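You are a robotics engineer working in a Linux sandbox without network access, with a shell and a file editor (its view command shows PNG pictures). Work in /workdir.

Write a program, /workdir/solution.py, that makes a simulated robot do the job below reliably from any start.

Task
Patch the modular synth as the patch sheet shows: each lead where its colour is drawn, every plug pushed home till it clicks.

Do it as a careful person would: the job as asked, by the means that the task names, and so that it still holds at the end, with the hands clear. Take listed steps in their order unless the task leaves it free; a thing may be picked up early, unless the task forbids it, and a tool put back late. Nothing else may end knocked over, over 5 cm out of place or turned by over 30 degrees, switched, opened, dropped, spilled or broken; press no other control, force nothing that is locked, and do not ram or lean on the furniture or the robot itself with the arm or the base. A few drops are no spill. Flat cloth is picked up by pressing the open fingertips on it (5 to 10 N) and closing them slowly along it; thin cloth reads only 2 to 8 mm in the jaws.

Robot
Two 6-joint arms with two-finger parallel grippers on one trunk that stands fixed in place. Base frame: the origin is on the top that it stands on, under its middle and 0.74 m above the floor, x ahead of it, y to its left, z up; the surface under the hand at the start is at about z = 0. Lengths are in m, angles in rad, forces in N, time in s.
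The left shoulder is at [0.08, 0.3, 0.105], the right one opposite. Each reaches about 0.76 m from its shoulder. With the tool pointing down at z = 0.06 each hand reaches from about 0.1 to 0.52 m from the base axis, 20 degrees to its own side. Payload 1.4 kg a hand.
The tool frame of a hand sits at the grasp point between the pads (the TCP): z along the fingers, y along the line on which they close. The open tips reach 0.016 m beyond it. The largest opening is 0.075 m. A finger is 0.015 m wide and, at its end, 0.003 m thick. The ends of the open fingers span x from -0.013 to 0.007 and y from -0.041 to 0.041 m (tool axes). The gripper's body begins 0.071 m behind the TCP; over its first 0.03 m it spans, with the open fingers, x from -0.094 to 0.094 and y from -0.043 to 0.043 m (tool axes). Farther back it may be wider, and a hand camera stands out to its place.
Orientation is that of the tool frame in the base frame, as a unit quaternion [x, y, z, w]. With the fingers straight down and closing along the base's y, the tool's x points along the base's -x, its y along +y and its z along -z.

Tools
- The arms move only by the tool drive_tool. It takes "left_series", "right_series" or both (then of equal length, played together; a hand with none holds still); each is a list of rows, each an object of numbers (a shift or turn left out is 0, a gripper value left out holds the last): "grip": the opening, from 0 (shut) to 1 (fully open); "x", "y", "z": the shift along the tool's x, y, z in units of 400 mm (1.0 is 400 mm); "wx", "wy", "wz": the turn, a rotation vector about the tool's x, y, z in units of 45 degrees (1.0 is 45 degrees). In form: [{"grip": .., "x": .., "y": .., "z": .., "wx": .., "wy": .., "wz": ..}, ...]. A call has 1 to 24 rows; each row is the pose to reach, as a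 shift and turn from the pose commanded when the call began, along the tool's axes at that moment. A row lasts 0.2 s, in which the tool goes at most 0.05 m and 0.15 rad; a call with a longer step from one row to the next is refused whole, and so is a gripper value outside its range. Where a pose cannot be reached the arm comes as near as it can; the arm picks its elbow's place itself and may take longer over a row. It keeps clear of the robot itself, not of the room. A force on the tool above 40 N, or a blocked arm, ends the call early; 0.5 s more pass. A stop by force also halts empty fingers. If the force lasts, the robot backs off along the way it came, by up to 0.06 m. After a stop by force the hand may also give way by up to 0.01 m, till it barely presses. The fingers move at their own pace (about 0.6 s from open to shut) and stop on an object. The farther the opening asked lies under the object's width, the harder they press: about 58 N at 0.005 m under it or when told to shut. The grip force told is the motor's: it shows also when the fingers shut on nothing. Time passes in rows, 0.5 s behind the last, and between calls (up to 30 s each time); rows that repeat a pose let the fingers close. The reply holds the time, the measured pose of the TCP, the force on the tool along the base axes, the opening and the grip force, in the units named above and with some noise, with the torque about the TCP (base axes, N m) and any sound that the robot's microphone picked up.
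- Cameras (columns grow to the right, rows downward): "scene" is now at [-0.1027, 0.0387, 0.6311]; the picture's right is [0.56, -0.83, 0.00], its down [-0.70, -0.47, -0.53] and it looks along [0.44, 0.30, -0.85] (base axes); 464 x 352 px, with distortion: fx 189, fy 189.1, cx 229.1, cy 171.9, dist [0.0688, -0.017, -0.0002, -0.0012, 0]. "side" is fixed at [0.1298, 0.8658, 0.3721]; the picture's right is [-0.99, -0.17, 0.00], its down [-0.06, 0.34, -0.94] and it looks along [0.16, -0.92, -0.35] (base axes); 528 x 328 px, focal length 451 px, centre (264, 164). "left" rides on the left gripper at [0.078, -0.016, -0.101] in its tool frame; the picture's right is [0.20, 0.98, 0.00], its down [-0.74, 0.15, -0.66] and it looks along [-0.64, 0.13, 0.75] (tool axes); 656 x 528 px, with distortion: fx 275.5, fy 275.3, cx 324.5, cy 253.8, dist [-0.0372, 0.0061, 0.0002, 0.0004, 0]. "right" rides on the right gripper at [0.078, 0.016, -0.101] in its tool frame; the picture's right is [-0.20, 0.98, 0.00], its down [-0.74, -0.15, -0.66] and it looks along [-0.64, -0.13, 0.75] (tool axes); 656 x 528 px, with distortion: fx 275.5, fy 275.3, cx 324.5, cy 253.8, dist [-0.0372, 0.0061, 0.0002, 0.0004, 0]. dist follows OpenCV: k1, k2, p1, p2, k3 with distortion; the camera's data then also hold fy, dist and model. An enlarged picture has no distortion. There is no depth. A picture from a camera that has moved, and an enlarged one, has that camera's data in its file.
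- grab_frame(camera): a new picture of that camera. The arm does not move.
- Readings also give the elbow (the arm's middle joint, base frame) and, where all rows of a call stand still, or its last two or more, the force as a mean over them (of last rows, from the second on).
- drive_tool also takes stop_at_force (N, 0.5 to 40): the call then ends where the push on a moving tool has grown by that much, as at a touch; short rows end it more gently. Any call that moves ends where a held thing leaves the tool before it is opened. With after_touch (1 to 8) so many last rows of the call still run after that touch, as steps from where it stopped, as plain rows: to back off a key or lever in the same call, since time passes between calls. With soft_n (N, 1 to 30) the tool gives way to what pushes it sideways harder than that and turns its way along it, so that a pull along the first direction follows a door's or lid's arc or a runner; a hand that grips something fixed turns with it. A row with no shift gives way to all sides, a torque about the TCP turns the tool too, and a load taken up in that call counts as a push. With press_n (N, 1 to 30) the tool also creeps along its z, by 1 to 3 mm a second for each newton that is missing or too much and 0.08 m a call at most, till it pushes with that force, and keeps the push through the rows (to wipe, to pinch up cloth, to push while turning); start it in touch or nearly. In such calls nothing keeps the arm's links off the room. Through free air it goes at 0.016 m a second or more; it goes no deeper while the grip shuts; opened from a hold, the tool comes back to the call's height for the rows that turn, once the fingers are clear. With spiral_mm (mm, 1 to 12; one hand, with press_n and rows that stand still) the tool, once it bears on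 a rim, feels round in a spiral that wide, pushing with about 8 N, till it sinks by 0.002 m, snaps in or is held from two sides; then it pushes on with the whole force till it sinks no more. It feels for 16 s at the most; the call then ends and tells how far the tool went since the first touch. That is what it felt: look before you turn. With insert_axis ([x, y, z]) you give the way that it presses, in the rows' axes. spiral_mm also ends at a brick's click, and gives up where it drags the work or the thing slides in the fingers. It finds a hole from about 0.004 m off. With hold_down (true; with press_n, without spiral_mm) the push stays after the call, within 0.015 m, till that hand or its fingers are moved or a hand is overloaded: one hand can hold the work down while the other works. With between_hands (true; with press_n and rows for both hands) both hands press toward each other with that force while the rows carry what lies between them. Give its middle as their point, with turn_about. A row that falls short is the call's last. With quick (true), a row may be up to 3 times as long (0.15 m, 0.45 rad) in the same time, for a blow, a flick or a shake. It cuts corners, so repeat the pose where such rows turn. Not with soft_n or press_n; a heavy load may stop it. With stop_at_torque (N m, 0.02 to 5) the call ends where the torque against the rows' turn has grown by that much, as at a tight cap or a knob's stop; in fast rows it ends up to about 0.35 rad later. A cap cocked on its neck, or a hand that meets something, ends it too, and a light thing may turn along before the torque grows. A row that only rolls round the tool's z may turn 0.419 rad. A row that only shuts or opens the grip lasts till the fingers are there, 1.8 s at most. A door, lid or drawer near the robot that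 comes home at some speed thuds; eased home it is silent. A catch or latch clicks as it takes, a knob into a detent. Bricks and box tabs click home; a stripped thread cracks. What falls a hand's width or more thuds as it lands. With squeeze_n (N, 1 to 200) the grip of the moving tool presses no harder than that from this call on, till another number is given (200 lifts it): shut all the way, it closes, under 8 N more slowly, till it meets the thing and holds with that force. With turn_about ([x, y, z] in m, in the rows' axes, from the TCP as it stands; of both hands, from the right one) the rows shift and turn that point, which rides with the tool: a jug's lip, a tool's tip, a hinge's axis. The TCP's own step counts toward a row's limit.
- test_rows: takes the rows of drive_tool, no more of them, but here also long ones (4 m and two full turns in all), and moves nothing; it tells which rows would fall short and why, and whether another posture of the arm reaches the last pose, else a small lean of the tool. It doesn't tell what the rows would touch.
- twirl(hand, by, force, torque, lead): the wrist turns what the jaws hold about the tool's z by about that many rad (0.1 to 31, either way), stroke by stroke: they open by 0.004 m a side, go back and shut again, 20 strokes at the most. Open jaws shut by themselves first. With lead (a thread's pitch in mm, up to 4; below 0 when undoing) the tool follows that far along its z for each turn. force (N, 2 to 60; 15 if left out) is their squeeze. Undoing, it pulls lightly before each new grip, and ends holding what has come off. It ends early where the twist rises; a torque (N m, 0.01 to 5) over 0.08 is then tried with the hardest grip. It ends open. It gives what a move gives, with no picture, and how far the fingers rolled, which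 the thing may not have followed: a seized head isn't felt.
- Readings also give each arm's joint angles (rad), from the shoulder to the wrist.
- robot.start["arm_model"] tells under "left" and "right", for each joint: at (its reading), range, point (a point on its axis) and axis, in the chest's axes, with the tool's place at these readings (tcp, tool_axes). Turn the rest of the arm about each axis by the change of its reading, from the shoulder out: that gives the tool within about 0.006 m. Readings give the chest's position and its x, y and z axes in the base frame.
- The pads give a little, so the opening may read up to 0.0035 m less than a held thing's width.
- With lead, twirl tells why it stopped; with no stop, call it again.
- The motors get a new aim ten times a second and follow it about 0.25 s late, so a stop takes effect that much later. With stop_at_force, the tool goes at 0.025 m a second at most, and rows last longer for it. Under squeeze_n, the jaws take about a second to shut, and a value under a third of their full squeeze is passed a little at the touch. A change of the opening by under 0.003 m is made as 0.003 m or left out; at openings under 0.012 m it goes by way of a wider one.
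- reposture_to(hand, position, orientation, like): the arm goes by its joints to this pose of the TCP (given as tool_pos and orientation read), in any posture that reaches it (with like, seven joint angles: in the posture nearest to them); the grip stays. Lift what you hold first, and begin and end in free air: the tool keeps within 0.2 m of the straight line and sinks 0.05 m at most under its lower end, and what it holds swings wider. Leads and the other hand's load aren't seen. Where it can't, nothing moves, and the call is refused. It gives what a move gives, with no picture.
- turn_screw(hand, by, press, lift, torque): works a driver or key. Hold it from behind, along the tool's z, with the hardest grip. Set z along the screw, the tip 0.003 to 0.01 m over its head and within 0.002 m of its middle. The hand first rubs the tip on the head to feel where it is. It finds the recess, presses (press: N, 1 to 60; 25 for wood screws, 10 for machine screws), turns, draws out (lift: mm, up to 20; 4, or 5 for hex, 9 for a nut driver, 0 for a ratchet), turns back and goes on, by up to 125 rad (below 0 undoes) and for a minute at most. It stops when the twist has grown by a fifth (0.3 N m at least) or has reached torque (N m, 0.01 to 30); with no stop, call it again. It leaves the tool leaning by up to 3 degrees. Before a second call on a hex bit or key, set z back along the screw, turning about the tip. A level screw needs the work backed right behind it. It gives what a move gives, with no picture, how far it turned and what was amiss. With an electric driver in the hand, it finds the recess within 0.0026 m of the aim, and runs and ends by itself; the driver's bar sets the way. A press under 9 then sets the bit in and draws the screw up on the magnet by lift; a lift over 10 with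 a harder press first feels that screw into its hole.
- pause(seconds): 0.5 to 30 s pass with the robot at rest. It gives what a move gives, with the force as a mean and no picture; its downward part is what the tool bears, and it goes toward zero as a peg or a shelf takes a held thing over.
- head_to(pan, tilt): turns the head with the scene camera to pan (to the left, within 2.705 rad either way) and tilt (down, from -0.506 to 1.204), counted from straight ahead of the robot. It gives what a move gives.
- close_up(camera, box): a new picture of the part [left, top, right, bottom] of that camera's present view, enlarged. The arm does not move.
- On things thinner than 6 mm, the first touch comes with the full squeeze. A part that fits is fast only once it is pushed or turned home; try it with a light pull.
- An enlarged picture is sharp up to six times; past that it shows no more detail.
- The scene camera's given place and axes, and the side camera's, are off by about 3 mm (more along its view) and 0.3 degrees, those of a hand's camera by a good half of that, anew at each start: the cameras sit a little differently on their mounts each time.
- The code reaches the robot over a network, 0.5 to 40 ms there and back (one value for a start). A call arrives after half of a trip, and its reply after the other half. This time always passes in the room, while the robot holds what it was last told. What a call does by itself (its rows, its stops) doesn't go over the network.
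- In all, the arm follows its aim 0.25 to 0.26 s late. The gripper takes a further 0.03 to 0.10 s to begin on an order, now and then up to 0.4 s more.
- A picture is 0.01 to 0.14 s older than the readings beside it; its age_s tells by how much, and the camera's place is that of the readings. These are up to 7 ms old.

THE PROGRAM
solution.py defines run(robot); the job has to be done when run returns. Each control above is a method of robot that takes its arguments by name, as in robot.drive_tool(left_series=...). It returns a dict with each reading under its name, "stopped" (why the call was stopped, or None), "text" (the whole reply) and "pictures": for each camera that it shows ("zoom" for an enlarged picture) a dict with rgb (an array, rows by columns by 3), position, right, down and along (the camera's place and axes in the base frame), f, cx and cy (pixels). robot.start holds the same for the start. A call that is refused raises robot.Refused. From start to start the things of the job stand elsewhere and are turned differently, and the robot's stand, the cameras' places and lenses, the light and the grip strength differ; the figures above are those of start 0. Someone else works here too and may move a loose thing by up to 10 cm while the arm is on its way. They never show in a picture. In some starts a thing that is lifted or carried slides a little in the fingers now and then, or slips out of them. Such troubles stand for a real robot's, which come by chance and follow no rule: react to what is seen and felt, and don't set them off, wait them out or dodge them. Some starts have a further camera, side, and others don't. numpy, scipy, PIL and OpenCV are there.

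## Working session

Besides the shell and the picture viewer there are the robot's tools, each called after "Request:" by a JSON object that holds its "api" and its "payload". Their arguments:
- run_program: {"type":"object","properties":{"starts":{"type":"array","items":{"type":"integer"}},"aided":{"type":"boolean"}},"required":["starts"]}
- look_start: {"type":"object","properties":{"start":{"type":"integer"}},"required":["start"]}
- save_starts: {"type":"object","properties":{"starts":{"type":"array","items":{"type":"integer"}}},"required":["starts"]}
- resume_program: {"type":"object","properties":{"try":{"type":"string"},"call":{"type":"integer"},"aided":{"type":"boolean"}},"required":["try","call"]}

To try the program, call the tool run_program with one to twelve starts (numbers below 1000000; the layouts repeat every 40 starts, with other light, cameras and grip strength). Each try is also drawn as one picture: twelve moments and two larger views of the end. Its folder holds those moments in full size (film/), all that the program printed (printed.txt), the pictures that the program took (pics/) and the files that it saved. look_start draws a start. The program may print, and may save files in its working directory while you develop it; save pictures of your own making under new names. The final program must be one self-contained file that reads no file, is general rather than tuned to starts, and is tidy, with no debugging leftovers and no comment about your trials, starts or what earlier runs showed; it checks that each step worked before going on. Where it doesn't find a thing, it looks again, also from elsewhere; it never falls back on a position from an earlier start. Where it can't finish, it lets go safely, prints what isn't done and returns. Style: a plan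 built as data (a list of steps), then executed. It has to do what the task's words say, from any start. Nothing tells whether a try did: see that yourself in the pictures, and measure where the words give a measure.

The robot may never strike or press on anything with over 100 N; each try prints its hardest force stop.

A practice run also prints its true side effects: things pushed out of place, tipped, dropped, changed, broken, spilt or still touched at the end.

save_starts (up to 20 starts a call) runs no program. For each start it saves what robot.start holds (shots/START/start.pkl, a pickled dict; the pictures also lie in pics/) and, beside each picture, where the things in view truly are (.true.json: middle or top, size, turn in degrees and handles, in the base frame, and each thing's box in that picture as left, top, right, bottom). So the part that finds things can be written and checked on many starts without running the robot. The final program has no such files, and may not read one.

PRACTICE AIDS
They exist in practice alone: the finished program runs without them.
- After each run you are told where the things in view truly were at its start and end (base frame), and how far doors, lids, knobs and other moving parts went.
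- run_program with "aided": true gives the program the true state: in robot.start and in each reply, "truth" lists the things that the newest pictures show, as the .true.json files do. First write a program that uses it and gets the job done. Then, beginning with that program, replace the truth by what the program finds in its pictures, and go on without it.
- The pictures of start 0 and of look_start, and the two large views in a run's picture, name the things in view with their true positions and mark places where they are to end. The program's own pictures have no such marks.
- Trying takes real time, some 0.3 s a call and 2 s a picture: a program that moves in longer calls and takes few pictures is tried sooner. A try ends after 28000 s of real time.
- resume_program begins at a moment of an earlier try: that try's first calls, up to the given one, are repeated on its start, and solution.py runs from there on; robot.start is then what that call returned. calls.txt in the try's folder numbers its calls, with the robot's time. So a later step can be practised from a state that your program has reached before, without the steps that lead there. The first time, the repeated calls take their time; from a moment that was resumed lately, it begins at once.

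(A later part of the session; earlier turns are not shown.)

```bash
cd /workdir; sed -n 1,330p src/f_job.py
```

```text
# ---------------------------------------------------------------- the job

CLUTTER = 0.015
PLUG_WIDTH, PIN_WIDTH = (0.008, 0.0118), (0.0008, 0.0045)
PICK_OPENING = 0.022
# The angles between plug and fingers at which a plug may be picked up, each with its cost.
SKEWS = {-55: 0, -60: 0.05, -65: 0.1, -51: 0.15, 80: 0.05, 90: 0.1, 70: 0.1, 100: 0.3, 108: 0.5,
         118: 1.1, 128: 1.1, -105: 1.1, -118: 1.1}
# Beyond this skew the right hand can't take the plug, which is then only moved to a freer place.
HANDY_SKEWS = (-70, 110)
LEANS = (0, -12, 12, -24, 24)
PIN_HOLD, BODY_HOLD = UP * (FINGERTIP + 0.003), UP * (FINGERTIP + 0.010)
HANGING_LENGTH = 0.355

# `loops` names the other leads that will hang from the panel by the time this lead's second plug is picked up.
Step = namedtuple("Step", "colour jack loops")
Way = namedtuple("Way", "cost skew lean offset")


def meetings(anchor):
    """The plug's poses where it changes hands: above the hanging loops and within its lead's reach."""
    aside = 0 if anchor is None else np.clip(anchor[1] - 0.29, 0, 0.045)
    return (plug_at([0.29, 0.07 + aside, 0.19], heading(-118 + 180 * aside)),
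            plug_at([0.295, 0.065 + aside, 0.195], heading(-76 + 200 * aside)))


def holding(plug, side, skew):
    """The left tool's pose that holds this plug from `side`, the plug at `skew` degrees to the fingers.

    With a skew below 0 the plug points away from the hand's camera, with one above 0 toward it.
    """
    ahead, a = plug[:3, 2], np.radians(skew)
    side = unit(side - ahead * (side @ ahead)) * np.sign(skew)
    R = axes(ahead * np.cos(a) - side * np.sin(a), ahead * np.sin(a) + side * np.cos(a))
    return pose(R, apply(plug, UP * (-0.018 if skew < 0 else -0.014)), GRASP)


def leaning(plug, degrees):
    """Upward, turned about the plug's axis."""
    return rot(plug[:3, 2] * np.radians(degrees)) @ UP


def on_pin(plug, gap=0.0):
    """The right tool's pose that holds this plug by its pin, or waits `gap` before that."""
    ahead = plug[:3, 2]
    return pose(axes(-ahead, np.cross(ahead, leaning(plug, 45))), apply(plug, UP * gap), PIN_HOLD)


def from_behind(plug, gap=0.0):
    """The left tool's pose that holds this plug along its fingers, or waits `gap` beside and behind that.

    The camera is rolled out to the right, since below the fingers it would catch in the hanging cable.
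    """
    side = leaning(plug, -55)
    return pose(axes(plug[:3, 2], -side), apply(plug, UP * -0.6 * gap) + side * gap, BODY_HOLD)


def resting(arm):
    outward = heading(35 if arm.side > 0 else 15)
    return pose(axes(0.7 * outward - 0.7 * UP, -UP), [0.3, 0.45, 0.2] if arm.side > 0 else [0.3, -0.24, 0.2])


class Job:
    def __init__(self, robot):
        self.robot, self.reply = robot, robot.start
        self.left, self.right = Arm(self, "left"), Arm(self, "right")
        self.scene = Picture(robot.start["pictures"]["scene"])
        self.cast = self.scene.table_colour()
        self.panel = None
        self.table = None
        self.patch = {}
        self.plugged = {}
        self.heard = ""
        self.holder = None
        self.held = None
        self.skew = None
        self.misreading = {"left": np.zeros(3), "right": np.zeros(3)}

    def note(self, *args, **more): pass  #D
    def trace(self, *args): pass  #D
    def snap(self, *args): pass  #D
    def call(self, control, **arguments):
        try:
            self.reply = getattr(self.robot, control)(**arguments)
        except self.robot.Refused as refusal:
            raise Setback(f"{control} was refused: {refusal}") from refusal
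        return self.reply

    def close_up(self, camera, view, point, radius):
        """An enlarged picture of what lies within `radius` of the point in this view of the camera."""
        half = view.size / 2 * min(1.0, 2 * radius / MM * view.scale(point) / view.size[0])
        centre = np.clip(view.project(point), half, view.size - half)
        box = np.round(np.r_[centre - half, centre + half]).astype(int).tolist()
        return self.robot.close_up(camera=camera, box=box)["pictures"]["zoom"]

    def scene_view(self, point, radius):
        return Picture(self.close_up("scene", self.scene, np.array(point), radius), self.cast)

    # ---- what is where

    def seated(self, jack):
        """The pose of a plug that is home in this jack."""
        return plug_at(apply(self.panel, on_panel(JACKS[jack])), -self.panel[:3, 2])

    def anchor(self, colour):
        """Where this lead's cable leaves a plug that is already home, if one is."""
        ends = [apply(self.seated(jack), PLUG_TAIL) for jack, c in self.plugged.items() if c == colour]
        return ends[0] if ends else None

    def under_loop(self, colour, places):
        """How likely these places on the table are to lie under this lead once it is patched, from 0 to 1."""
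        u, v, h = apply(inv(self.panel), places).T
        left, right = sorted(JACKS[jack][0] * MM for jack in self.patch[colour])
        beside, beyond = np.maximum(left - u, u - right), (h - v) * np.sqrt(0.5) - 0.18
        return np.clip(1 - np.maximum(beside, beyond) / 0.05, 0, 1)

    def off_synth(self, place):
        """The level direction that leads from the synth's foot to this place, and the distance."""
        u, v, h = apply(inv(self.panel), place)
        gap = np.array([u, (v - h) * np.sqrt(0.5)])
        gap -= np.clip(gap, [-0.152, -0.046], [0.152, 0.085]) + [0, 1e-4]
        return unit(self.panel[:3, 0] * gap[0] + np.cross(UP, self.panel[:3, 0]) * gap[1]), norm(gap)

    def raised(self, M, height):
        """The pose M lifted off the table; next to the synth it backs away as it rises."""
        away, distance = self.off_synth(M[:3, 3])
        return shifted(M, UP * height + away * max(0, height - 0.02) * np.clip((0.11 - distance) / 0.04, 0, 1))

    def clearance(self, arm, M, opening, over_table=True):
        """How far the hand at M keeps from the table, its arm's foot, the synth with knobs and plugs, and the sheet."""
        fingers, body = arm.hull(opening)
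        balls = np.vstack([fingers, body])
        points, radii = apply(M, balls[:, :3]), balls[:, 3]
        height = points[:, 2] - radii
        foot = norm(points - np.minimum(points * UP, 0.1) - arm.pivots[0] * [1, 1, 0], axis=1) - radii - 0.05
        room = [height[len(fingers):].min() - CLUTTER, height.min() if over_table else 1, foot.min()]
        if self.panel is not None:
            u, v, h = apply(inv(self.panel), points).T
            back = (v - h) * np.sqrt(0.5)
            outside = np.c_[abs(u) - 0.152, np.max([h - 0.004, -0.046 - back, points[:, 2] - 0.128], 0)]
            synth = norm(np.maximum(outside, 0), axis=1) + np.minimum(outside.max(1), 0)
            sheet = 0.08 + 0.3 * points[:, 2] - back
            posts = [(uv, 0.008, 0.010) for uv in KNOBS]
            posts += [(JACKS[jack], z, 0.007) for jack in self.plugged for z in (0.008, 0.02, 0.032, 0.045)]
            gaps = [norm(np.c_[u, v, h] - on_panel(uv, z), axis=1) - r for uv, z, r in posts]
            room.append((np.min([synth, sheet] + gaps, 0) - radii).min())
        return min(room)

    def withdraw(self, arm):
        """Take an empty hand to its rest. Where a lead holds it back, turn the camera down and rise out of it."""
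        for roll in (0, -60, 60):
            with suppress(Setback):
                if apart(arm.pose(), resting(arm))[0] > 0.04:
                    arm.travel(resting(arm))
                return
            with suppress(Setback):
                now = arm.pose()
                level = axes(now[:3, 2] * [1, 1, 0] + 0.01 * heading(0), -UP) @ rot(UP * np.radians(roll))
                arm.travel(pose(level, np.r_[now[:2, 3], max(now[2, 3], 0.17)]))
                arm.shift(UP * (0.34 - arm.pose()[2, 3]))
        raise Setback(f"the {arm.name} hand doesn't come free")

    def find_synth(self):
        last = [] if self.panel is None else [self.panel[:2, 3]]
        for x, y in last + [(0.45, 0.16), (0.42, -0.05), (0.42, 0.35)]:
            picture = self.scene_view([x + 0.015, y, 0.12], 0.3)
            M, score = search_panel(picture, facing_robot([x, y, PANEL_HEIGHT], PANEL_SLOPE), 170,
                                    range(-18, 19, 3), (0.93, 1, 1.07))
            self.note("synth", round(score, 2), M[:3, 3])  #D
            if score > 0.37:
                M = fit_panel(picture, M)[0]
                ray = M[:3, 3] - picture.position
                place = picture.position + ray * (PANEL_HEIGHT - picture.position[2]) / ray[2]
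                yaw = np.arctan2(M[0, 0], -M[1, 0])
                self.panel = pose(rot(UP * yaw) @ facing_robot(place, PANEL_SLOPE)[:3, :3], place)
                self.note("panel at", place, np.degrees(yaw).round(1), picture=picture)  #D
                return picture
        raise Setback("the synth isn't in sight")

    def survey(self):
        """With both hands out of the way, find the synth, see which plugs are still in it and map the table."""
        self.withdraw(self.right)
        self.withdraw(self.left)
        picture = self.find_synth()
        for jack in list(self.plugged):
            body = picture.project(apply(self.seated(jack), BODY[None] * [0.6, 0.6, 1]))
            if sum(sample(picture.tint(colour), body).mean() for colour in COLOURS) < 0.26:
                self.note("UNSEATED", jack)  #D
                del self.plugged[jack]
        self.map_table([self.scene_view([x, y, 0], 0.23) for x, y in ((0.3, 0), (0.3, 0.33), (0.16, 0.13))])

    def map_table(self, pictures):
        self.table = TableMap(pictures, self.panel, [self.seated(jack) for jack in self.plugged])

    def begin(self):
        self.left.shift([-0.04, 0, 0.03])
        for arm in (self.right, self.left):
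            arm.travel(resting(arm), span=1)
        for pan, tilt in ((0.12, 0.9), (0.3, 0.75), (-0.05, 0.8)):
            self.call("head_to", pan=pan, tilt=tilt)
            self.scene = Picture(self.robot.grab_frame(camera="scene")["pictures"]["scene"])
            with suppress(Setback):
                self.survey()
                for radius in (0.3, 0.38):
                    self.patch = read_sheet(self.scene_view(self.panel[:3, 3] + [0.1, 0, 0.13], radius), self.panel)
                    if self.patch:
                        return
        raise Setback("the synth or its patch sheet can't be made out")

    def watch(self, arm, colour, guess, reach):
        """The pose of the plug that should be near `guess`, as this arm's camera and readings have it."""
        for radius in (0.03 + 0.7 * reach, 0.04 + 1.4 * reach):
            picture = arm.close_view(apply(guess, PLUG_MIDDLE), radius)
            depth = 0.004 + 0.3 * reach
            if self.holder is None:
                plug, match, share = fit_lying(picture, colour, guess, reach, depth)
            elif arm is self.left:
                spotted, match = spot_plug(picture, colour, guess, reach)
                plug, share = fit_plug(picture, colour, spotted, 0.12, depth)
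            else:
                spotted, match = spot_plug(picture, colour, guess, reach, 0.007)
                pivots = range(-42, 43, 7) if reach > 0.02 else (-5, 0, 5)
                plug, share = fit_front(picture, colour, spotted, self.left.pose()[:3, 1], pivots, depth)
            self.note("watch", arm.name, round(match, 2), round(share, 2), (plug[:3, 3] - guess[:3, 3]) * 1000, np.degrees(np.cross(guess[:3, 2], plug[:3, 2])).round(), "in tool", (inv(arm.pose()) @ plug)[:3, 3] * 1000, picture=picture, plug=plug)  #D
            if match > 0.22 and share > 0.28:
                return plug
            reach *= 1.5
        raise Setback(f"the {arm.name} hand's camera doesn't show the {colour} plug where it should be")

    def holds(self, arm, widths):
        if not widths[0] < arm.opening() < widths[1]:
            raise Setback(f"the {arm.name} hand's opening reads {arm.opening() / MM:.1f} mm: it has no proper hold")

    # ---- picking a plug up

    def grasps(self, plug):
        """The three cheapest ways to pick this plug up."""
        others = sum(self.table.layers.values())
        others *= 1 - filled(others.shape, self.table.shadow(apply(plug, np.vstack([BODY, TAPER]) * [1.15, 1.15, 1])))
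        others += 2 * cv2.erode(others, np.ones((6, 6)))
        across = np.cross(UP, plug[:3, 2])
        crowding = {}
        for offset in (0, -0.003, 0.003):
            spots = [apply(plug, UP * z) + across * (offset + side * (PICK_OPENING / 2 + d))
                     for side in (-1, 1) for d in (-0.001, 0.002, 0.005) for z in np.arange(-26, -5, 2) * MM]
            crowding[offset] = 2 * sample(others, self.table.shadow(np.array([spots]))).mean() + 30 * abs(offset)
        offset = min(crowding, key=crowding.get)
        ways = []
        for skew, lean in product(SKEWS, LEANS):
            M = holding(plug, leaning(plug, lean), skew)
            room = min(self.clearance(self.left, self.raised(M, z), PICK_OPENING, False) for z in (0, 0.02, 0.06))
            if room > 0.005:
                q, margin = self.left.reach(self.raised(M, -0.005))
                margin = min(margin, self.left.solve(self.raised(M, 0.06), q)[1])
                cost = (crowding[offset] + SKEWS[skew] + (lean / 35) ** 2
                        + 60 * max(0, 0.02 - room) + 4 * max(0, 0.25 - margin))
                if margin > 0.08 and cost < 2.3:
                    ways.append((Way(cost, skew, lean, offset), q))
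        return list(islice((way for way, q in sorted(ways, key=lambda way: way[0]) if self.left.may_take(q)), 3))

    def find_plugs(self, colour):
        """The loose plugs of this colour with their ways; if the head sees none, as the left hand sees them."""
        loose = 2 - list(self.plugged.values()).count(colour)
        self.survey()
        for lookout in (None, [0.28, 0.33, 0.15], [0.28, 0.1, 0.13], [0.2, 0.12, 0.15]):
            if lookout:
                self.left.travel(pose(axes(-UP, -heading(0)), lookout))
                self.map_table([self.left.view()])
            plugs = [(plug, self.grasps(plug)) for plug in self.table.plugs(colour)[:loose]]
            self.note("plugs", colour, self.table.scores[0], [(p[:2, 3], np.degrees(np.arctan2(p[1, 2], p[0, 2])).round(), np.round(w[:1], 3)) for p, w in plugs], table=[p for p, _ in plugs])  #D
            if plugs:
                return plugs
        raise Setback(f"no loose {colour} plug is in sight")

    def rake(self, step, plug):
        """Drag a plug that can't be gripped toward open table with the shut fingertips."""
        left, middle = self.left, apply(plug, PLUG_MIDDLE)
        away, distance = self.off_synth(middle)
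        if distance > 0.09:
            away = unit(self.free_spot(step, middle) - middle + 1e-4 * heading(0))
        beyond = -away * np.clip(distance - 0.004, 0.003, 0.022) - UP * PLUG_RADIUS

        def behind(R, height):
            return self.raised(pose(R, apply(plug, PLUG_MIDDLE) + beyond, UP * FINGERTIP), height)

        def merit(R):
            poses = [behind(R, 0.06), behind(R, 0), shifted(behind(R, 0), away * 0.07)]
            return (5 * min(0.2, *(left.reach(M)[1] for M in poses)) + 30 * self.clearance(left, poses[1], 0, False)
                    - 0.3 * abs(R[:, 0] @ away))

        R = max((axes(-UP - away * slant, rot(UP * np.radians(turn)) @ away)
                 for slant in (0.3, 0.55, 0.8) for turn in (-120, -90, -60, 60, 90, 120)), key=merit)
        self.note("rake", away, distance, R[:, 2], R[:, 0], merit(R))  #D
        left.grip(0)
        left.travel(behind(R, 0.06), span=0.1)
        with suppress(Setback):
            plug = self.watch(left, step.colour, plug, 0.025)
            left.move(behind(R, 0.025))
            plug = self.watch(left, step.colour, plug, 0.008)
        left.touch(behind(R, -0.002), 0.007)
        self.snap()  #D
        with suppress(Setback):
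            left.move(shifted(behind(R, -0.002), away * 0.07), 0.01)
        self.snap()  #D
        left.touch(shifted(left.pose(), UP * 0.06), 0.015)

    def grab(self, colour, plug, way):
        """Steer the left hand down onto this plug by its camera, shut it and lift the plug."""
        left = self.left

        def above(height):
            M = holding(plug, leaning(plug, way.lean), way.skew)
            return self.raised(shifted(M, unit(np.cross(UP, plug[:3, 2])) * way.offset), height)

        left.grip(PICK_OPENING)
        left.travel(above(0.06), span=1)
        mapped, plug = plug, self.watch(left, colour, plug, 0.025)
        if plug[:3, 2] @ mapped[:3, 2] < 0.85:
            way, *_ = self.grasps(plug_at(apply(mapped, PLUG_MIDDLE) - plug[:3, :3] @ PLUG_MIDDLE, plug[:3, 2])) + [way]
            self.note("other way", way)  #D
            left.travel(above(0.06))
            plug = self.watch(left, colour, plug, 0.015)
        for _ in range(3):
            left.move(above(0.018))
            plug = self.watch(left, colour, plug, 0.008)
            if norm((apply(left.pose(), GRASP) - apply(above(0), GRASP))[:2]) < 0.006:
                break
        left.touch(above(-0.002), 0.007)
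        short = (apply(left.pose(), GRASP) - apply(above(0), GRASP))[2]
        if short > 0.003 and left.force()[2] < 5:
```

```bash
cd /workdir; sed -n 330,650p src/f_job.py
```

```text
        if short > 0.003 and left.force()[2] < 5:
            left.touch(above(-0.002 - short), 0.004)
        left.grip(0)
        self.held, self.skew = inv(left.pose()) @ plug, way.skew
        self.held[1, 3] = 0
        self.holds(left, PLUG_WIDTH)
        self.holder = left
        left.move(self.raised(left.pose(), 0.06))
        self.holds(left, PLUG_WIDTH)

    def pick_up(self, step, attempt):
        plugs = self.find_plugs(step.colour)
        choices = sorted((way.cost + 4 * (0.35 - plug[0, 3]) + 0.15 * rank, way, k)
                         for k, (plug, ways) in enumerate(plugs) for rank, way in enumerate(ways))
        if not choices:
            self.rake(step, plugs[0][0])
            raise Setback("the plug lay where it can't be gripped and has been raked out first")
        choices = [choice for choice in choices if choice[0] < choices[0][0] + 0.5]
        _, way, k = choices[attempt % len(choices)]
        self.grab(step.colour, plugs.pop(k)[0], way)
        if not HANDY_SKEWS[0] < self.skew < HANDY_SKEWS[1]:
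            raise Setback("the plug lay awkwardly and goes to a freer place first")
        stays_handy = any(ways and ways[0].cost + sum(self.under_loop(c, other[:3, 3]) for c in step.loops) < 0.8
                          for other, ways in plugs)
        if self.anchor(step.colour) is None and not stays_handy:
            self.draw_out(step)

    def free_spot(self, step, anchor):
        """The clearest place on the table that the left hand reaches, and this lead from the anchor."""
        cells = np.moveaxis(np.mgrid[140:220:5, 275:560:5], 0, -1).reshape(-1, 2)
        places = self.table.place(cells)
        merit = np.minimum(self.table.room(step.colour)[tuple(cells.T)], 0.05) - 0.1 * abs(places[:, 1] - anchor[1])
        merit -= 0.05 * sum(self.under_loop(colour, places) for colour in step.loops)
        merit -= np.maximum(0, norm(places - anchor, axis=1) + 0.06 - LEAD_REACH)
        merit -= np.maximum(0, norm(places - meetings(None)[1][:3, 3], axis=1) - LEAD_REACH)
        merit -= 0.7 * np.maximum(0, places[:, 0] - (self.panel[0, 3] - 0.19))
        merit -= np.maximum(0, 0.2 - norm((places - self.left.pivots[0])[:, :2], axis=1))
        return places[merit.argmax()]

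    def draw_out(self, step):
        """Lift the whole lead by the held plug, so that its other plug comes down on a free spot."""
        spot = self.free_spot(step, apply(self.seated(step.jack), PLUG_TAIL))
        plugs = [plug_at(spot + heading(turn) * 0.08 + UP * HANGING_LENGTH, heading(turn)) for turn in range(0, 360, 20)]
        now = self.left.joints()

        def merit(M):
            q, margin = self.left.reach(M)
            return 20 * min(margin, 0.2) - norm(q - now)

        self.note("draw out", spot)  #D
        self.left.travel(max((holding(plug, leaning(plug, lean), self.skew)
                              for plug in plugs for lean in (-80, -50, 50, 80)), key=merit))
        self.snap()  #D

    # ---- changing hands

    def take(self, arm, colour, plug, aim, gap, widths):
        """Steer the open hand by its camera to aim(plug), by way of aim(plug, gap), and shut it on the plug."""
        expected, opening, deeper = plug[:3, 3], arm.opening(), np.eye(4)
        plug = self.watch(arm, colour, shifted(plug, self.misreading[arm.name]), 0.035)
        for _ in range(3):
            for away in (gap, 0, 0, 0):
                arm.move(aim(plug, away) @ deeper, step=0.01)
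                plug = self.watch(arm, colour, plug, 0.008)
                if (abs((inv(arm.pose()) @ aim(plug) @ deeper)[:3, 3]) < [0.0025, 0.0035, 0.0025]).all():
                    break
            self.misreading[arm.name] = plug[:3, 3] - expected
            held = inv(arm.pose()) @ plug
            if widths[0] < arm.grip(0) < widths[1]:
                self.holder, self.held = arm, held
                return
            deeper[2, 3] += 0.002 if arm.opening() < widths[0] else -0.002
            arm.grip(opening)
        raise Setback(f"the {arm.name} hand gets no proper hold of the plug")

    def hand_over(self, step):
        left, right, anchor = self.left, self.right, self.anchor(step.colour)
        meeting = meetings(anchor)[0]
        left.travel(holding(meeting, leaning(meeting, 45), min(self.skew, 92)), anchor)
        self.holds(left, PLUG_WIDTH)
        plug = left.pose() @ plug_at(self.held[:3, 3], rot([0, np.radians(self.skew), 0]) @ UP)
        right.grip(0.018)
        right.travel(on_pin(shifted(plug, self.misreading["right"]), 0.05), span=1)
        self.take(right, step.colour, plug, on_pin, 0.02, PIN_WIDTH)
        left.grip(0.03)
        left.shift(left.pose()[:3, 2] * -0.05 + UP * 0.015)

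    def take_back(self, step):
        left, right, meeting = self.left, self.right, meetings(self.anchor(step.colour))[1]
        right.move(shifted(on_pin(meeting), self.misreading["right"]), step=0.02)
        self.holds(right, PIN_WIDTH)
        plug = shifted(right.pose() @ self.held, -self.misreading["right"])
        left.travel(from_behind(shifted(meeting, self.misreading["left"]), 0.045), span=0.1)
        self.take(left, step.colour, plug, from_behind, 0.015, PLUG_WIDTH)
        self.held = plug_at(self.held[:3, 3] * [1, 0, 1], self.held[:3, 2] * [1, 0, 1])
        self.snap()  #D
        right.grip(0.018)
        right.shift(plug[:3, 2] * 0.03)
        right.travel(resting(right), span=0.1)
        self.holds(left, PLUG_WIDTH)

    # ---- pushing a plug home

    def sight_jack(self, step, panel, reach=20):
        """From the left camera: the panel's pose, and the pin's tip in its frame, counted from the jack."""
        picture = self.left.view()
        panel, score = search_panel(picture, panel, reach, (-6, -3, 0, 3, 6), (0.92, 1, 1.08))
        panel, share = fit_panel(picture, panel)
        self.note("panel", round(score, 2), round(share, 2), panel[:3, 3], panel[:3, 2])  #D
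        if score < 0.31 or share < 0.07:
            self.note("lost", picture=picture, panel=panel)  #D
            raise Setback("the left hand's camera doesn't make out the panel")
        tool = self.left.pose()
        guesses = tool @ self.held, spot_plug(picture, step.colour, tool @ self.held, 0.006)[0]
        plug, share = max((fit_plug(picture, step.colour, guess, 0.004, 0.0002, 0.005) for guess in guesses),
                          key=lambda fit: fit[1])
        if share > 0.72 and abs((inv(tool) @ plug)[1, 3]) < 0.003:
            self.held = inv(tool) @ plug
        tip = apply(inv(panel) @ tool @ self.held, PLUG_TIP) - on_panel(JACKS[step.jack])
        self.note("in hand", round(share, 2), self.held[:3, 3] * 1000, self.held[:3, 2], "tip", tip * 1000, picture=picture, plug=tool @ self.held, panel=panel)  #D
        return panel, tip

    def facing_jack(self, jack, panel, roll, tip):
        """The left tool's pose that has the held plug square to the panel, its tip at `tip` from the jack."""
        square = axes(-panel[:3, 2], -panel[:3, 1]) @ rot(UP * np.radians(roll))
        return pose(square @ axes(self.held[:3, 2], heading(0)).T, apply(panel, on_panel(JACKS[jack]) + tip),
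                    apply(self.held, PLUG_TIP))

    def best_roll(self, jack):
        """The camera as far out to the right as the wrist and the plugs next to this jack allow."""
        def merit(roll):
            far, home = [self.facing_jack(jack, self.panel, roll, UP * height) for height in (0.055, -0.014)]
            return (-roll / 45 + 300 * min(self.clearance(self.left, home, 0.012), 0.003)
                    + 10 * min(self.left.reach(far)[1], self.left.reach(home)[1], 0.2))
        return max((-50, -40, -30, -20), key=merit)

    def probe(self, step, panel, target):
        """Touch the jack with the pin and feel on by steps. Tells where the tip is, and whether it has entered."""
        left = self.left
        left.touch(target, 0.004)
        panel, tip = self.sight_jack(step, panel)
        enough = np.clip(tip[2] - 0.0015, -0.0055, -0.003)
        for depth in (0.009, 0.016):
            if norm(tip[:2]) > 0.0025 or (tip[2] > -0.002 and left.load() > 11):
                break
            left.touch(shifted(left.pose(), panel[:3, 2] * -depth), 0.004)
            panel, tip = self.sight_jack(step, panel)
            if norm(tip[:2]) < 0.0027 and tip[2] < enough:
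                return tip, True
        return tip, False

    def regrip(self):
        """Let go of a plug that sticks in its jack, so that it settles straight, and take it anew."""
        self.left.grip(0.016)
        self.left.grip(0)
        self.holds(self.left, PLUG_WIDTH)

    def press(self, step, panel):
        """Push the entered plug harder and harder till it clicks. Tells where its tip is then."""
        left = self.left
        for force in (22, 26, 32, 38):
            left.push(self.held[:3, 2] * 0.144, force)
            self.note("push", force, self.reply["stopped"] and self.reply["stopped"][:17], self.reply["left_ft_force"], self.heard)  #D
            panel, tip = self.sight_jack(step, panel, 30)
            if "snap" in self.heard or norm(tip[:2]) > 0.004 or not -0.02 < tip[2] < -0.003:
                break
            if tip[2] < -0.008:
                self.regrip()
        return tip

    def back_off(self, step, panel, tip):
        """Take the pin off the panel or, with a pull too light to drag the synth, out of the jack."""
        left = self.left
        for _ in range(5):
            if tip[2] > -0.006 or not left.push(self.held[:3, 2] * -0.024, 8):
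                left.touch(shifted(left.pose(), panel[:3, 2] * (0.012 - 3 * np.clip(tip[2], -0.003, 0))), 0.01)
                return
            tip = self.sight_jack(step, panel, 30)[1]
            if tip[2] < -0.008:
                self.regrip()
        raise Setback("the plug sticks in the jack without having clicked")

    def push_home(self, step):
        left, roll, drift = self.left, self.best_roll(step.jack), np.zeros(3)
        self.note("roll", roll)  #D
        left.travel(self.facing_jack(step.jack, self.panel, roll, UP * 0.055), self.anchor(step.colour))
        self.holds(left, PLUG_WIDTH)
        panel, tip = self.sight_jack(step, self.panel, 44)
        for _ in range(12):
            for _ in range(4):
                left.move(self.facing_jack(step.jack, panel, roll, UP * (0.022 if tip[2] > 0.035 else 0.008)), 0.01)
                panel, tip = self.sight_jack(step, panel)
                if 0.004 < tip[2] < 0.012 and norm(tip[:2]) < 0.003:
                    break
            self.holds(left, PLUG_WIDTH)
            self.heard = ""
            tip, entered = self.probe(step, panel, self.facing_jack(step.jack, panel, roll, UP * -0.007 - drift))
            if entered and "snap" not in self.heard:
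                tip = self.press(step, panel)
            if "snap" in self.heard and tip[2] < -0.006:
                self.plugged[step.jack], self.holder = step.colour, None
                left.grip(0.017)
                left.shift(panel[:3, 2] * 0.05 + UP * 0.01)
                left.shift(UP * 0.04)
                return
            self.back_off(step, panel, tip)
            if abs(tip[2]) < 0.003:
                # The tip stood on the panel, which tells how far from the camera it really is.
                ray = unit(apply(self.held, PLUG_TIP) - left.mount)
                self.held = shifted(self.held, ray * 0.7 * tip[2] / ray[2])
                drift = np.clip(drift + 0.45 * tip * [1, 1, 0], -0.005, 0.005)
            if tip[2] < -0.018:
                raise Setback("the plug has slid in the fingers")
            tip = UP * 0.012
        raise Setback("the plug didn't click")

    # ---- when a step doesn't work

    def lay_down(self, arm, step):
        """Set the held plug down on a free spot, level, side-on to the robot and with its tail toward its lead."""
        anchor = self.anchor(step.colour)
        origin = self.table.middle(step.colour) if anchor is None else anchor
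        spot = self.free_spot(step, origin)

        def merit(M):
            ahead = M[:3, :3] @ self.held[:3, 2]
            margin = min(arm.reach(shifted(M, UP * z))[1] for z in (0, 0.06))
            return (5 * min(margin, 0.2) + 40 * min(self.clearance(arm, M, 0.03, False), 0.025)
                    - abs(ahead[2]) - 0.4 * ahead[0] ** 2 + 0.3 * ahead @ unit(spot - origin))

        M = max((pose(axes(heading(turn) * slant - UP, -heading(turn)), spot + UP * 0.008, apply(self.held, PLUG_MIDDLE))
                 for turn in range(0, 360, 20) for slant in (-0.6, 0, 0.7)), key=merit)
        lowest = apply(M @ self.held, [PLUG_TIP, PLUG_TAIL])[:, 2].min()
        M = shifted(M, UP * max(0, 0.008 - lowest))
        self.note("lay down", spot, M[:3, 2], M[:3, :3] @ self.held[:3, 2])  #D
        arm.travel(shifted(M, UP * 0.06), anchor)
        arm.touch(M, 0.015)

    def let_go(self, step):
        """Take the free hand away, then lay down what the other one holds."""
        holder, self.holder = self.holder, None
        for arm in sorted((self.right, self.left), key=lambda arm: arm is holder):
            if apart(arm.pose(), resting(arm))[0] < 0.04:
                continue
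            with suppress(Setback):
                if arm is holder and arm.opening() > PIN_WIDTH[0]:
                    arm.shift(arm.pose()[:3, 2] * -0.03)
                    self.lay_down(arm, step)
            with suppress(Setback):
                arm.grip(0.026)
                arm.shift(arm.pose()[:3, 2] * -0.045 + UP * 0.02)
            with suppress(Setback):
                self.withdraw(arm)

    def plug_in(self, step, attempt):
        self.note("STEP", step, attempt)  #D
        try:
            self.pick_up(step, attempt)
            self.hand_over(step)
            self.take_back(step)
            self.push_home(step)
        except Setback as setback:
            print(f"{step.colour} into {step.jack}: {setback}")
            self.note("SETBACK", step.colour, step.jack, setback)  #D
            self.snap()  #D
            self.let_go(step)


def make_plan(job):
    """The steps, lead by lead and the left jack first, in the order that buries the fewest plugs under loops.

    A jack right below another one is served before that one, whose cable would hang in its way.
    """
    colours = list(job.patch)
    places = {c: np.array([apply(M, PLUG_MIDDLE) for M in job.table.plugs(c)[:2]] or [job.table.middle(c)])
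              for c in colours}
    covers = {(a, b): a != b and job.table.covers(a, b) for a in colours for b in colours}

    def steps(order):
        ends = [(colour, jack) for colour in order for jack in sorted(job.patch[colour], key=JACKS.get)]
        ranked = []
        for _, jack in ends:
            column = [end for end in ends if abs(JACKS[end[1]][0] - JACKS[jack][0]) < 20]
            ranked += [end for end in sorted(column, key=lambda end: JACKS[end[1]][1])
                       if JACKS[end[1]][1] <= JACKS[jack][1] and end not in ranked]
        return [Step(colour, jack, order[:order.index(colour)]) for colour, jack in ranked]

    def cost(order):
        sequence = [step.colour for step in steps(order)]
        total = 0.4 * sum(i - sequence.index(colour) for i, colour in enumerate(sequence))
        for a, b in permutations(colours, 2):
            begun = sequence[:sequence.index(b)].count(a)
            total += (begun == 2) * 2 * job.under_loop(a, places[b]).mean()
            total += (begun > 0) * (0.5 * covers[b, a] + 3 * places[b][:, 0].mean())
        return total

    return steps(min(permutations(colours), key=cost))


def run(robot):
    job, plan = Job(robot), []
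    try:
        job.begin()
        plan = make_plan(job)
        job.note("plan", [step.jack for step in plan])  #D
        for attempts in (range(4), range(4, 7), range(7, 9)):
            for step in plan:
                for attempt in attempts:
                    if step.jack not in job.plugged:
                        job.plug_in(step, attempt)
            job.survey()
    except Setback as setback:
        print(f"Stopped: {setback}")
    missing = [f"{step.colour} into {step.jack}" for step in plan if step.jack not in job.plugged]
    print("All leads are patched." if plan and not missing else f"Not done: {', '.join(missing) or 'all leads'}")
```

```bash
cd /workdir; cat src/a_base.py src/c_plug.py; cat src/z_debug.py
```

```text
"""Patch the modular synth as its patch sheet shows.

A plug lies flat on the table but has to be pushed in along the fingers, so each one changes hands twice:
the left hand picks it up, the right hand holds it by its pin, and the left hand takes it again from behind
and pushes it home. Every approach is steered by the camera of the hand that makes it.
"""
from collections import namedtuple
from contextlib import suppress
from itertools import islice, permutations, product

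import cv2
import numpy as np
from scipy import ndimage as ndi
from scipy.optimize import least_squares
from scipy.spatial.transform import Rotation

# ---------------------------------------------------------------- geometry

MM = 1e-3
UP = np.array([0.0, 0.0, 1.0])
inv = np.linalg.inv
norm = np.linalg.norm


def unit(v):
    return np.asarray(v, float) / norm(v)


def rot(vector):
    return cv2.Rodrigues(np.asarray(vector, float))[0]


def rotvec(R):
    return Rotation.from_matrix(R).as_rotvec()


def heading(degrees):
    return np.array([np.cos(np.radians(degrees)), np.sin(np.radians(degrees)), 0.0])


def axes(z, x):
    """The rotation with this z axis whose x axis is nearest to x."""
    z = unit(z)
    x = unit(x - z * np.dot(x, z))
    return np.c_[x, np.cross(z, x), z]


def pose(R, place=(0, 0, 0), point=(0, 0, 0)):
    """The pose with rotation R that has its own `point` at `place`."""
    M = np.eye(4)
    M[:3, :3], M[:3, 3] = R, place - R @ point
    return M


def shifted(M, by):
    return pose(M[:3, :3], M[:3, 3] + by)


def apply(M, points):
    return np.asarray(points, float) @ M[:3, :3].T + M[:3, 3]


def nudged(M, x):
    return M @ pose(rot(x[3:]), x[:3])


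def between(A, B, t):
    return pose(A[:3, :3] @ rot(rotvec(A[:3, :3].T @ B[:3, :3]) * t), A[:3, 3] * (1 - t) + B[:3, 3] * t)


def apart(A, B):
    return norm(A[:3, 3] - B[:3, 3]), norm(rotvec(A[:3, :3].T @ B[:3, :3]))


def solve_pose(M, residuals, weights, damping):
    """A few reweighted Gauss-Newton steps on the first len(damping) freedoms of the pose M."""
    n = len(damping)
    for _ in range(5):
        e = residuals(M)
        J = np.stack([(residuals(nudged(M, d)) - e) / 1e-5 for d in np.eye(6)[:n] * 1e-5], 1)
        w = weights(e)
        x = np.linalg.solve(J.T @ (J * w[:, None]) + np.diag(damping), -J.T @ (w * e))
        M = nudged(M, np.r_[x, np.zeros(6 - n)])
    return M


# ---------------------------------------------------------------- pictures

COLOURS = ("red", "green", "blue", "yellow")


def sample(image, uv, outside=0.0):
    uv = np.asarray(uv, np.float32)
    return cv2.remap(image, uv[..., 0], uv[..., 1], cv2.INTER_LINEAR, borderValue=outside)


def filled(shape, *outlines):
    """A mask of the convex hulls of these sets of pixel positions."""
    mask = np.zeros(shape, np.uint8)
    for uv in outlines:
        cv2.fillConvexPoly(mask, cv2.convexHull((uv * 16).astype(np.int32)), 1, 8, 4)
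    return mask.astype(np.float32)


class Picture:
    def __init__(self, data, cast=1.0, error=0.0):
        self.rgb = data["rgb"].astype(np.float32)
        self.cast = cast
        self.position = np.array(data["position"], float) - error
        self.R = Rotation.from_matrix(np.c_[data["right"], data["down"], data["along"]]).as_matrix()
        self.f = np.array([data["f"], data.get("fy", data["f"])], float)
        self.centre = np.array([data["cx"], data["cy"]], float)
        self.dist = np.array(data.get("dist", np.zeros(5)), float)
        self.size = np.array(self.rgb.shape[1::-1])
        self.grey = self.rgb.mean(2)
        self.tints = {}

    def leave_out(self, points):
        """Mark the part of the picture that the thing with these corners hides."""
        self.grey[filled(self.grey.shape, self.project(points)) > 0] = np.nan

    def depth(self, points):
        return (points - self.position) @ self.R[:, 2]

    def scale(self, point):
        """Pixels per millimetre at this point."""
        return self.f[0] * MM / max(self.depth(point), 0.02)

    def project(self, points):
        d = (np.asarray(points, float) - self.position) @ self.R
        x = np.clip(d[..., :2] / np.maximum(d[..., 2:], 1e-3), -2, 2)
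        k1, k2, p1, p2 = self.dist[:4]
        a, b = x[..., :1], x[..., 1:]
        r2 = a * a + b * b
        x = x * (1 + k1 * r2 + k2 * r2 ** 2) + np.concatenate(
            [2 * p1 * a * b + p2 * (r2 + 2 * a * a), p1 * (r2 + 2 * b * b) + 2 * p2 * a * b], -1)
        return x * self.f + self.centre

    def point_at(self, uv, depth):
        x = cv2.undistortPoints(((uv - self.centre) / self.f).reshape(1, 1, 2), np.eye(3), self.dist)
        return self.position + self.R @ np.r_[x.ravel(), 1] * depth

    def table_colour(self):
        """The commonest colour of the table top, which serves as this camera's neutral."""
        table = np.dstack(np.meshgrid(np.linspace(0.15, 0.37, 60), np.linspace(-0.42, 0.42, 200), 0))
        pixels = sample(self.rgb, self.project(table)).reshape(-1, 3) + 4
        ratio = np.log(pixels / pixels[:, 1:2])[(pixels[:, 1] > 50) & (pixels.max(1) < 250)]
        cast = np.array([0.03, 0.0, -0.35])
        for radius in (0.3, 0.15, 0.1):
            near = norm(ratio - cast, axis=1) < radius
            if near.sum() > 30:
                cast = np.median(ratio[near], 0)
        return np.exp(cast).astype(np.float32)

    def tint(self, colour):
        """How much each pixel has this colour: about 1 on a lead, 0 on anything neutral."""
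        if colour not in self.tints:
            r, g, b = cv2.split(cv2.GaussianBlur((self.rgb + 4) / self.cast, (0, 0), 0.7))
            if colour == "red":
                excess = (r - np.maximum(g, b)) / 0.68
            elif colour == "green":
                excess = (g - np.maximum(r, b)) / 0.52
            elif colour == "blue":
                excess = (b - np.maximum(r, 0.9 * g)) / 0.6
            else:
                excess = (g - b - 2 * np.maximum(0, 0.7 * r - g) - 2 * np.maximum(0, g - r)) / 0.5
            self.tints[colour] = np.clip(excess / (np.maximum(np.maximum(r, g), b) + 12), 0, 1)
        return self.tints[colour]


# ---------------------------------------------------------------- plugs
# Plug frame: origin at the shoulder, where the pin leaves the body; z toward the pin's tip.

def rings(*sections):
    """Points on circles about the z axis, each given as (z, radius) in mm."""
    a = np.arange(48) * np.pi / 24
    return np.vstack([np.c_[r * np.cos(a), r * np.sin(a), np.full(48, z)] for z, r in sections]) * MM


BODY = rings((0, 5.1), (-0.8, 5.8), (-25.2, 5.8), (-26, 5.1))
TAPER = rings((-26, 4.1), (-36, 2.6))
ENDS = np.array([rings((-30, 1.5), (-37, 1)), rings((7, 1), (12, 1))])
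PLUG_RADIUS = 5.9 * MM
PLUG_TIP, PLUG_MIDDLE, PLUG_TAIL = UP * 14 * MM, UP * -13 * MM, UP * -36 * MM


def plug_at(shoulder, direction):
    return pose(axes(direction, np.eye(3)[np.argmin(np.abs(direction))]), shoulder)


def outline(picture, M):
    """Points of the plug that lie on its outline in the picture, with the outline's outward normals."""
    hulls = []
    for part in (BODY, TAPER):
        uv = picture.project(apply(M, part)).astype(np.float32)
        corners = cv2.convexHull(uv, returnPoints=False)[:, 0]
        hulls.append((part[corners], uv[corners]))
    spacing = max(cv2.arcLength(hulls[0][1], True) / 140, 0.1)
    points, normals = [], []
    for (part, uv), (_, other) in zip(hulls, hulls[::-1]):
        sides = np.roll(uv, -1, 0) - uv
        lengths = norm(sides, axis=1) + 1e-9
        starts = np.r_[0, np.cumsum(lengths)]
        s = np.arange(0, starts[-1] - 1e-3, spacing)
        j = np.searchsorted(starts, s, side="right") - 1
        x = part[j] + (np.roll(part, -1, 0) - part)[j] * ((s - starts[j]) / lengths[j])[:, None]
        free = [cv2.pointPolygonTest(other, (u, v), True) < -spacing for u, v in picture.project(apply(M, x))]
        keep = np.array(free, bool) & (x[:, 2] > PLUG_TAIL[2] + MM)
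        points.append(x[keep])
        normals.append((sides[j, ::-1] * [1, -1] / lengths[j, None])[keep])
    return np.vstack(points), np.vstack(normals)


def fit_plug(picture, colour, M, turn, depth, length=0.04):
    """The plug's pose refined on the outline of its front `length`, and the share of it that agrees.

    `turn` (rad) and `depth` (m) tell how far the pose may be off in direction and in distance from the camera.
    """
    tint, rgb = picture.tint(colour), cv2.GaussianBlur(picture.rgb, (0, 0), 0.7)
    first, ray = M, unit(M[:3, 3] - picture.position)
    for span in (4, 3, 2, 1.2, 0.8, 0.6):
        points, normals = outline(picture, M)
        front = points[:, 2] > -length
        points, normals = points[front], normals[front]
        if len(points) < 10:
            return first, 0.0
        scale = picture.scale(M[:3, 3])
        half = max(span * scale, 2.5)
        t, dt = np.linspace(-half, half, 41, retstep=True)
        uv = picture.project(apply(M, points))
        lines = uv[:, None] + normals[:, None] * t[:, None]
        profile = sample(tint, lines, np.nan)
        k = max(1, round(max(1.5, 0.3 * scale) / dt))
        padded = np.pad(np.nan_to_num(profile), ((0, 0), (k, k)), mode="edge")
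        drop = padded[:, :-2 * k] - padded[:, 2 * k:]
        i = (ndi.gaussian_filter1d(drop, k / 2, axis=1) * np.exp(-0.5 * (t / half) ** 2)).argmax(1)
        seen = ~np.isnan(profile).any(1) & (drop[np.arange(len(i)), i] > 0.22) & (i > 0) & (i < 40)
        edge = (np.gradient(sample(rgb, lines), axis=1) ** 2).sum(2) ** 2
        edge *= abs(t - t[i][:, None]) <= max(2, 0.25 * scale)
        hit = uv + normals * (edge @ t / (edge.sum(1) + 1e-9))[:, None]

        def residuals(M):
            return np.r_[((picture.project(apply(M, points)) - hit) * normals).sum(1) / scale,
                         0.5 * np.cross(M[:3, 2], first[:3, 2]) / turn, 0.5 * (M[:3, 3] - first[:3, 3]) @ ray / depth]

        def weights(e):
            return np.r_[seen / (1 + (e[:-4] / (0.3 * span)) ** 2) ** 2, np.ones(4)]

        M = solve_pose(M, residuals, weights, [3e3] * 3 + [3] * 2)
    return M, np.mean(seen & (abs(residuals(M)[:-4]) < 0.35))


def spot_plug(picture, colour, guess, reach, length=0.04):
    """The guess, shifted across the view onto the most plug-like patch of colour within about `reach`."""
    front = np.maximum(BODY, [-1, -1, -length])
    middle, n = apply(guess, front.mean(0)), 45
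    scale = picture.scale(middle)
    k = min(1.0, 1.5 / scale)
    tint = cv2.resize(np.clip(picture.tint(colour) / 0.6, 0, 1), None, fx=k, fy=k, interpolation=cv2.INTER_AREA)
    centre = picture.project(middle) * k
    body = filled((2 * n + 1, 2 * n + 1), picture.project(apply(guess, front)) * k - centre + n)
    rim = cv2.dilate(body, np.ones((7, 7))) - body
    match = cv2.matchTemplate(np.pad(tint, n), body / (body.sum() + 1) - 0.6 * rim / (rim.sum() + 1), cv2.TM_CCORR)
    v, u = np.indices(match.shape)
    match -= 0.15 * ((u - centre[0]) ** 2 + (v - centre[1]) ** 2) / (reach / MM * scale * k) ** 2
    best = np.unravel_index(match.argmax(), match.shape)[::-1]
    return shifted(guess, picture.point_at(np.array(best) / k, picture.depth(middle)) - middle), match.max()


def fit_lying(picture, colour, guess, reach, depth):
    """Like fit_plug, for a plug on the table, which may lie the other way round or stand tilted on its pin."""
    middle, ahead = apply(guess, PLUG_MIDDLE), guess[:3, 2]
    guesses = [(guess, 0.0)]
    for sense, tilt in product((1, -1), np.radians([0, 25, 45, 65])):
        direction = sense * unit(ahead * [1, 1, 0]) * np.cos(tilt) - UP * np.sin(tilt)
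        place = middle + UP * 0.02 * (ahead[2] - direction[2])
        guesses.append((pose(axes(direction, UP), place, PLUG_MIDDLE), 0.1 if sense > 0 else 0.2))
    fits = []
    for M, handicap in guesses:
        spotted, match = spot_plug(picture, colour, M, reach)
        plug, share = fit_plug(picture, colour, spotted, 0.12, depth)
        beyond = 1 - filled(picture.grey.shape, picture.project(apply(plug, BODY)))
        taper, pin = sample(picture.tint(colour) * beyond, picture.project(apply(plug, ENDS))).mean(1)
        fits.append((share + 0.3 * (taper - pin) - handicap, plug, match, share))
        if fits[-1][0] > 0.85:
            break
    return max(fits, key=lambda fit: fit[0])[1:]


def fit_front(picture, colour, guess, axis, pivots, depth):
    """Like fit_plug, where only the front stands out of fingers in which it may have pivoted about this axis."""
    fits = []
    for degrees in pivots:
        turned = pose(rot(axis * np.radians(degrees)) @ guess[:3, :3], guess[:3, 3])
        plug, share = fit_plug(picture, colour, spot_plug(picture, colour, turned, 0.008, 0.007)[0], 0.01, depth, 0.012)
        fits.append((plug, share - 0.002 * abs(degrees)))
    return max(fits, key=lambda fit: fit[1])




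import os, traceback, pickle
np.set_printoptions(precision=3, suppress=True, linewidth=200)
_log = open("trace.txt", "a", buffering=1)
_n = [0, 0]


def _fmt(a):
    if isinstance(a, np.ndarray):
        return str(a.round(1) if abs(a).max() > 1.5 else a.round(3))
    return str(a).replace("np.float64", "").replace("array", "")


def _note(self, *args, picture=None, plug=None, panel=None, table=None):
    tag = ""
    if picture is not None or table is not None:
        _n[0] += 1
        tag = f"<{_n[0]:03d}>"
        os.makedirs("dbg", exist_ok=True)
        if picture is not None:
            im = picture.rgb.astype(np.uint8).copy()
            if plug is not None:
                for part in (BODY, TAPER, rings((0, 1.75), (13, 1.75), (14, 0.6))):
                    cv2.polylines(im, [(cv2.convexHull(picture.project(apply(plug, part)).astype(np.float32)) * 16).astype(np.int32)], True, (255, 0, 255), 1, cv2.LINE_AA, 4)
            if panel is not None:
                for uv in picture.project(apply(panel, on_panel(list(JACKS.values())))):
                    cv2.circle(im, tuple((uv * 16).astype(int).tolist()), 24, (0, 255, 255), -1, cv2.LINE_AA, 4)
        else:
            tm = self.table
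            im = sum(tm.layers[c][..., None] * np.array(col) for c, col in zip(COLOURS, ((255, 0, 0), (0, 255, 0), (60, 100, 255), (255, 255, 0))))
            im = np.clip(im + (1 - tm.open[..., None]) * 50, 0, 255).astype(np.uint8)
            for P in table:
                a, b = tm.shadow(apply(P, [PLUG_TAIL, PLUG_TIP])).astype(int)
                cv2.arrowedLine(im, tuple(a.tolist()), tuple(b.tolist()), (255, 255, 255), 1)
            im = im[::-1, ::-1].copy()
        cv2.imwrite(f"dbg/{_n[0]:03d}.jpg", im[:, :, ::-1])
    print(f"[{_n[1]}] {self.reply['time_s']}", tag, *[_fmt(a) for a in args], file=_log)


def _trace(self, arm, q):
    r = self.reply
    extra = [l for l in r["text"].split("\n") if not l.startswith(("left_", "right_", "chest", "head", "time_s", "left joints allow", "right joints allow"))]
    _note(self, "  ", arm.name, arm.pose()[:3, 3], "err", ((arm.pose()[:3, 3] - arm.forward(q)[:3, 3]) * 1000).round(1).tolist(), "F", r[arm.name + "_ft_force"], "w", arm.opening(), *extra)


class _Counted:
    def __init__(self, robot):
        self._robot = robot

    def __getattr__(self, name):
        f = getattr(self._robot, name)
        if name in ("start", "Refused"):
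            return f

        def g(**k):
            _n[1] += 1
            return f(**k)
        return g


def _snap(self):
    _note(self, "snap", picture=self.scene_view([0.3, 0.13, 0.12], 0.28))


Job.note, Job.trace, Job.snap = _note, _trace, _snap
_run = run


def run(robot):
    try:
        _run(_Counted(robot))
    except Exception:
        print(traceback.format_exc()[-600:])
```

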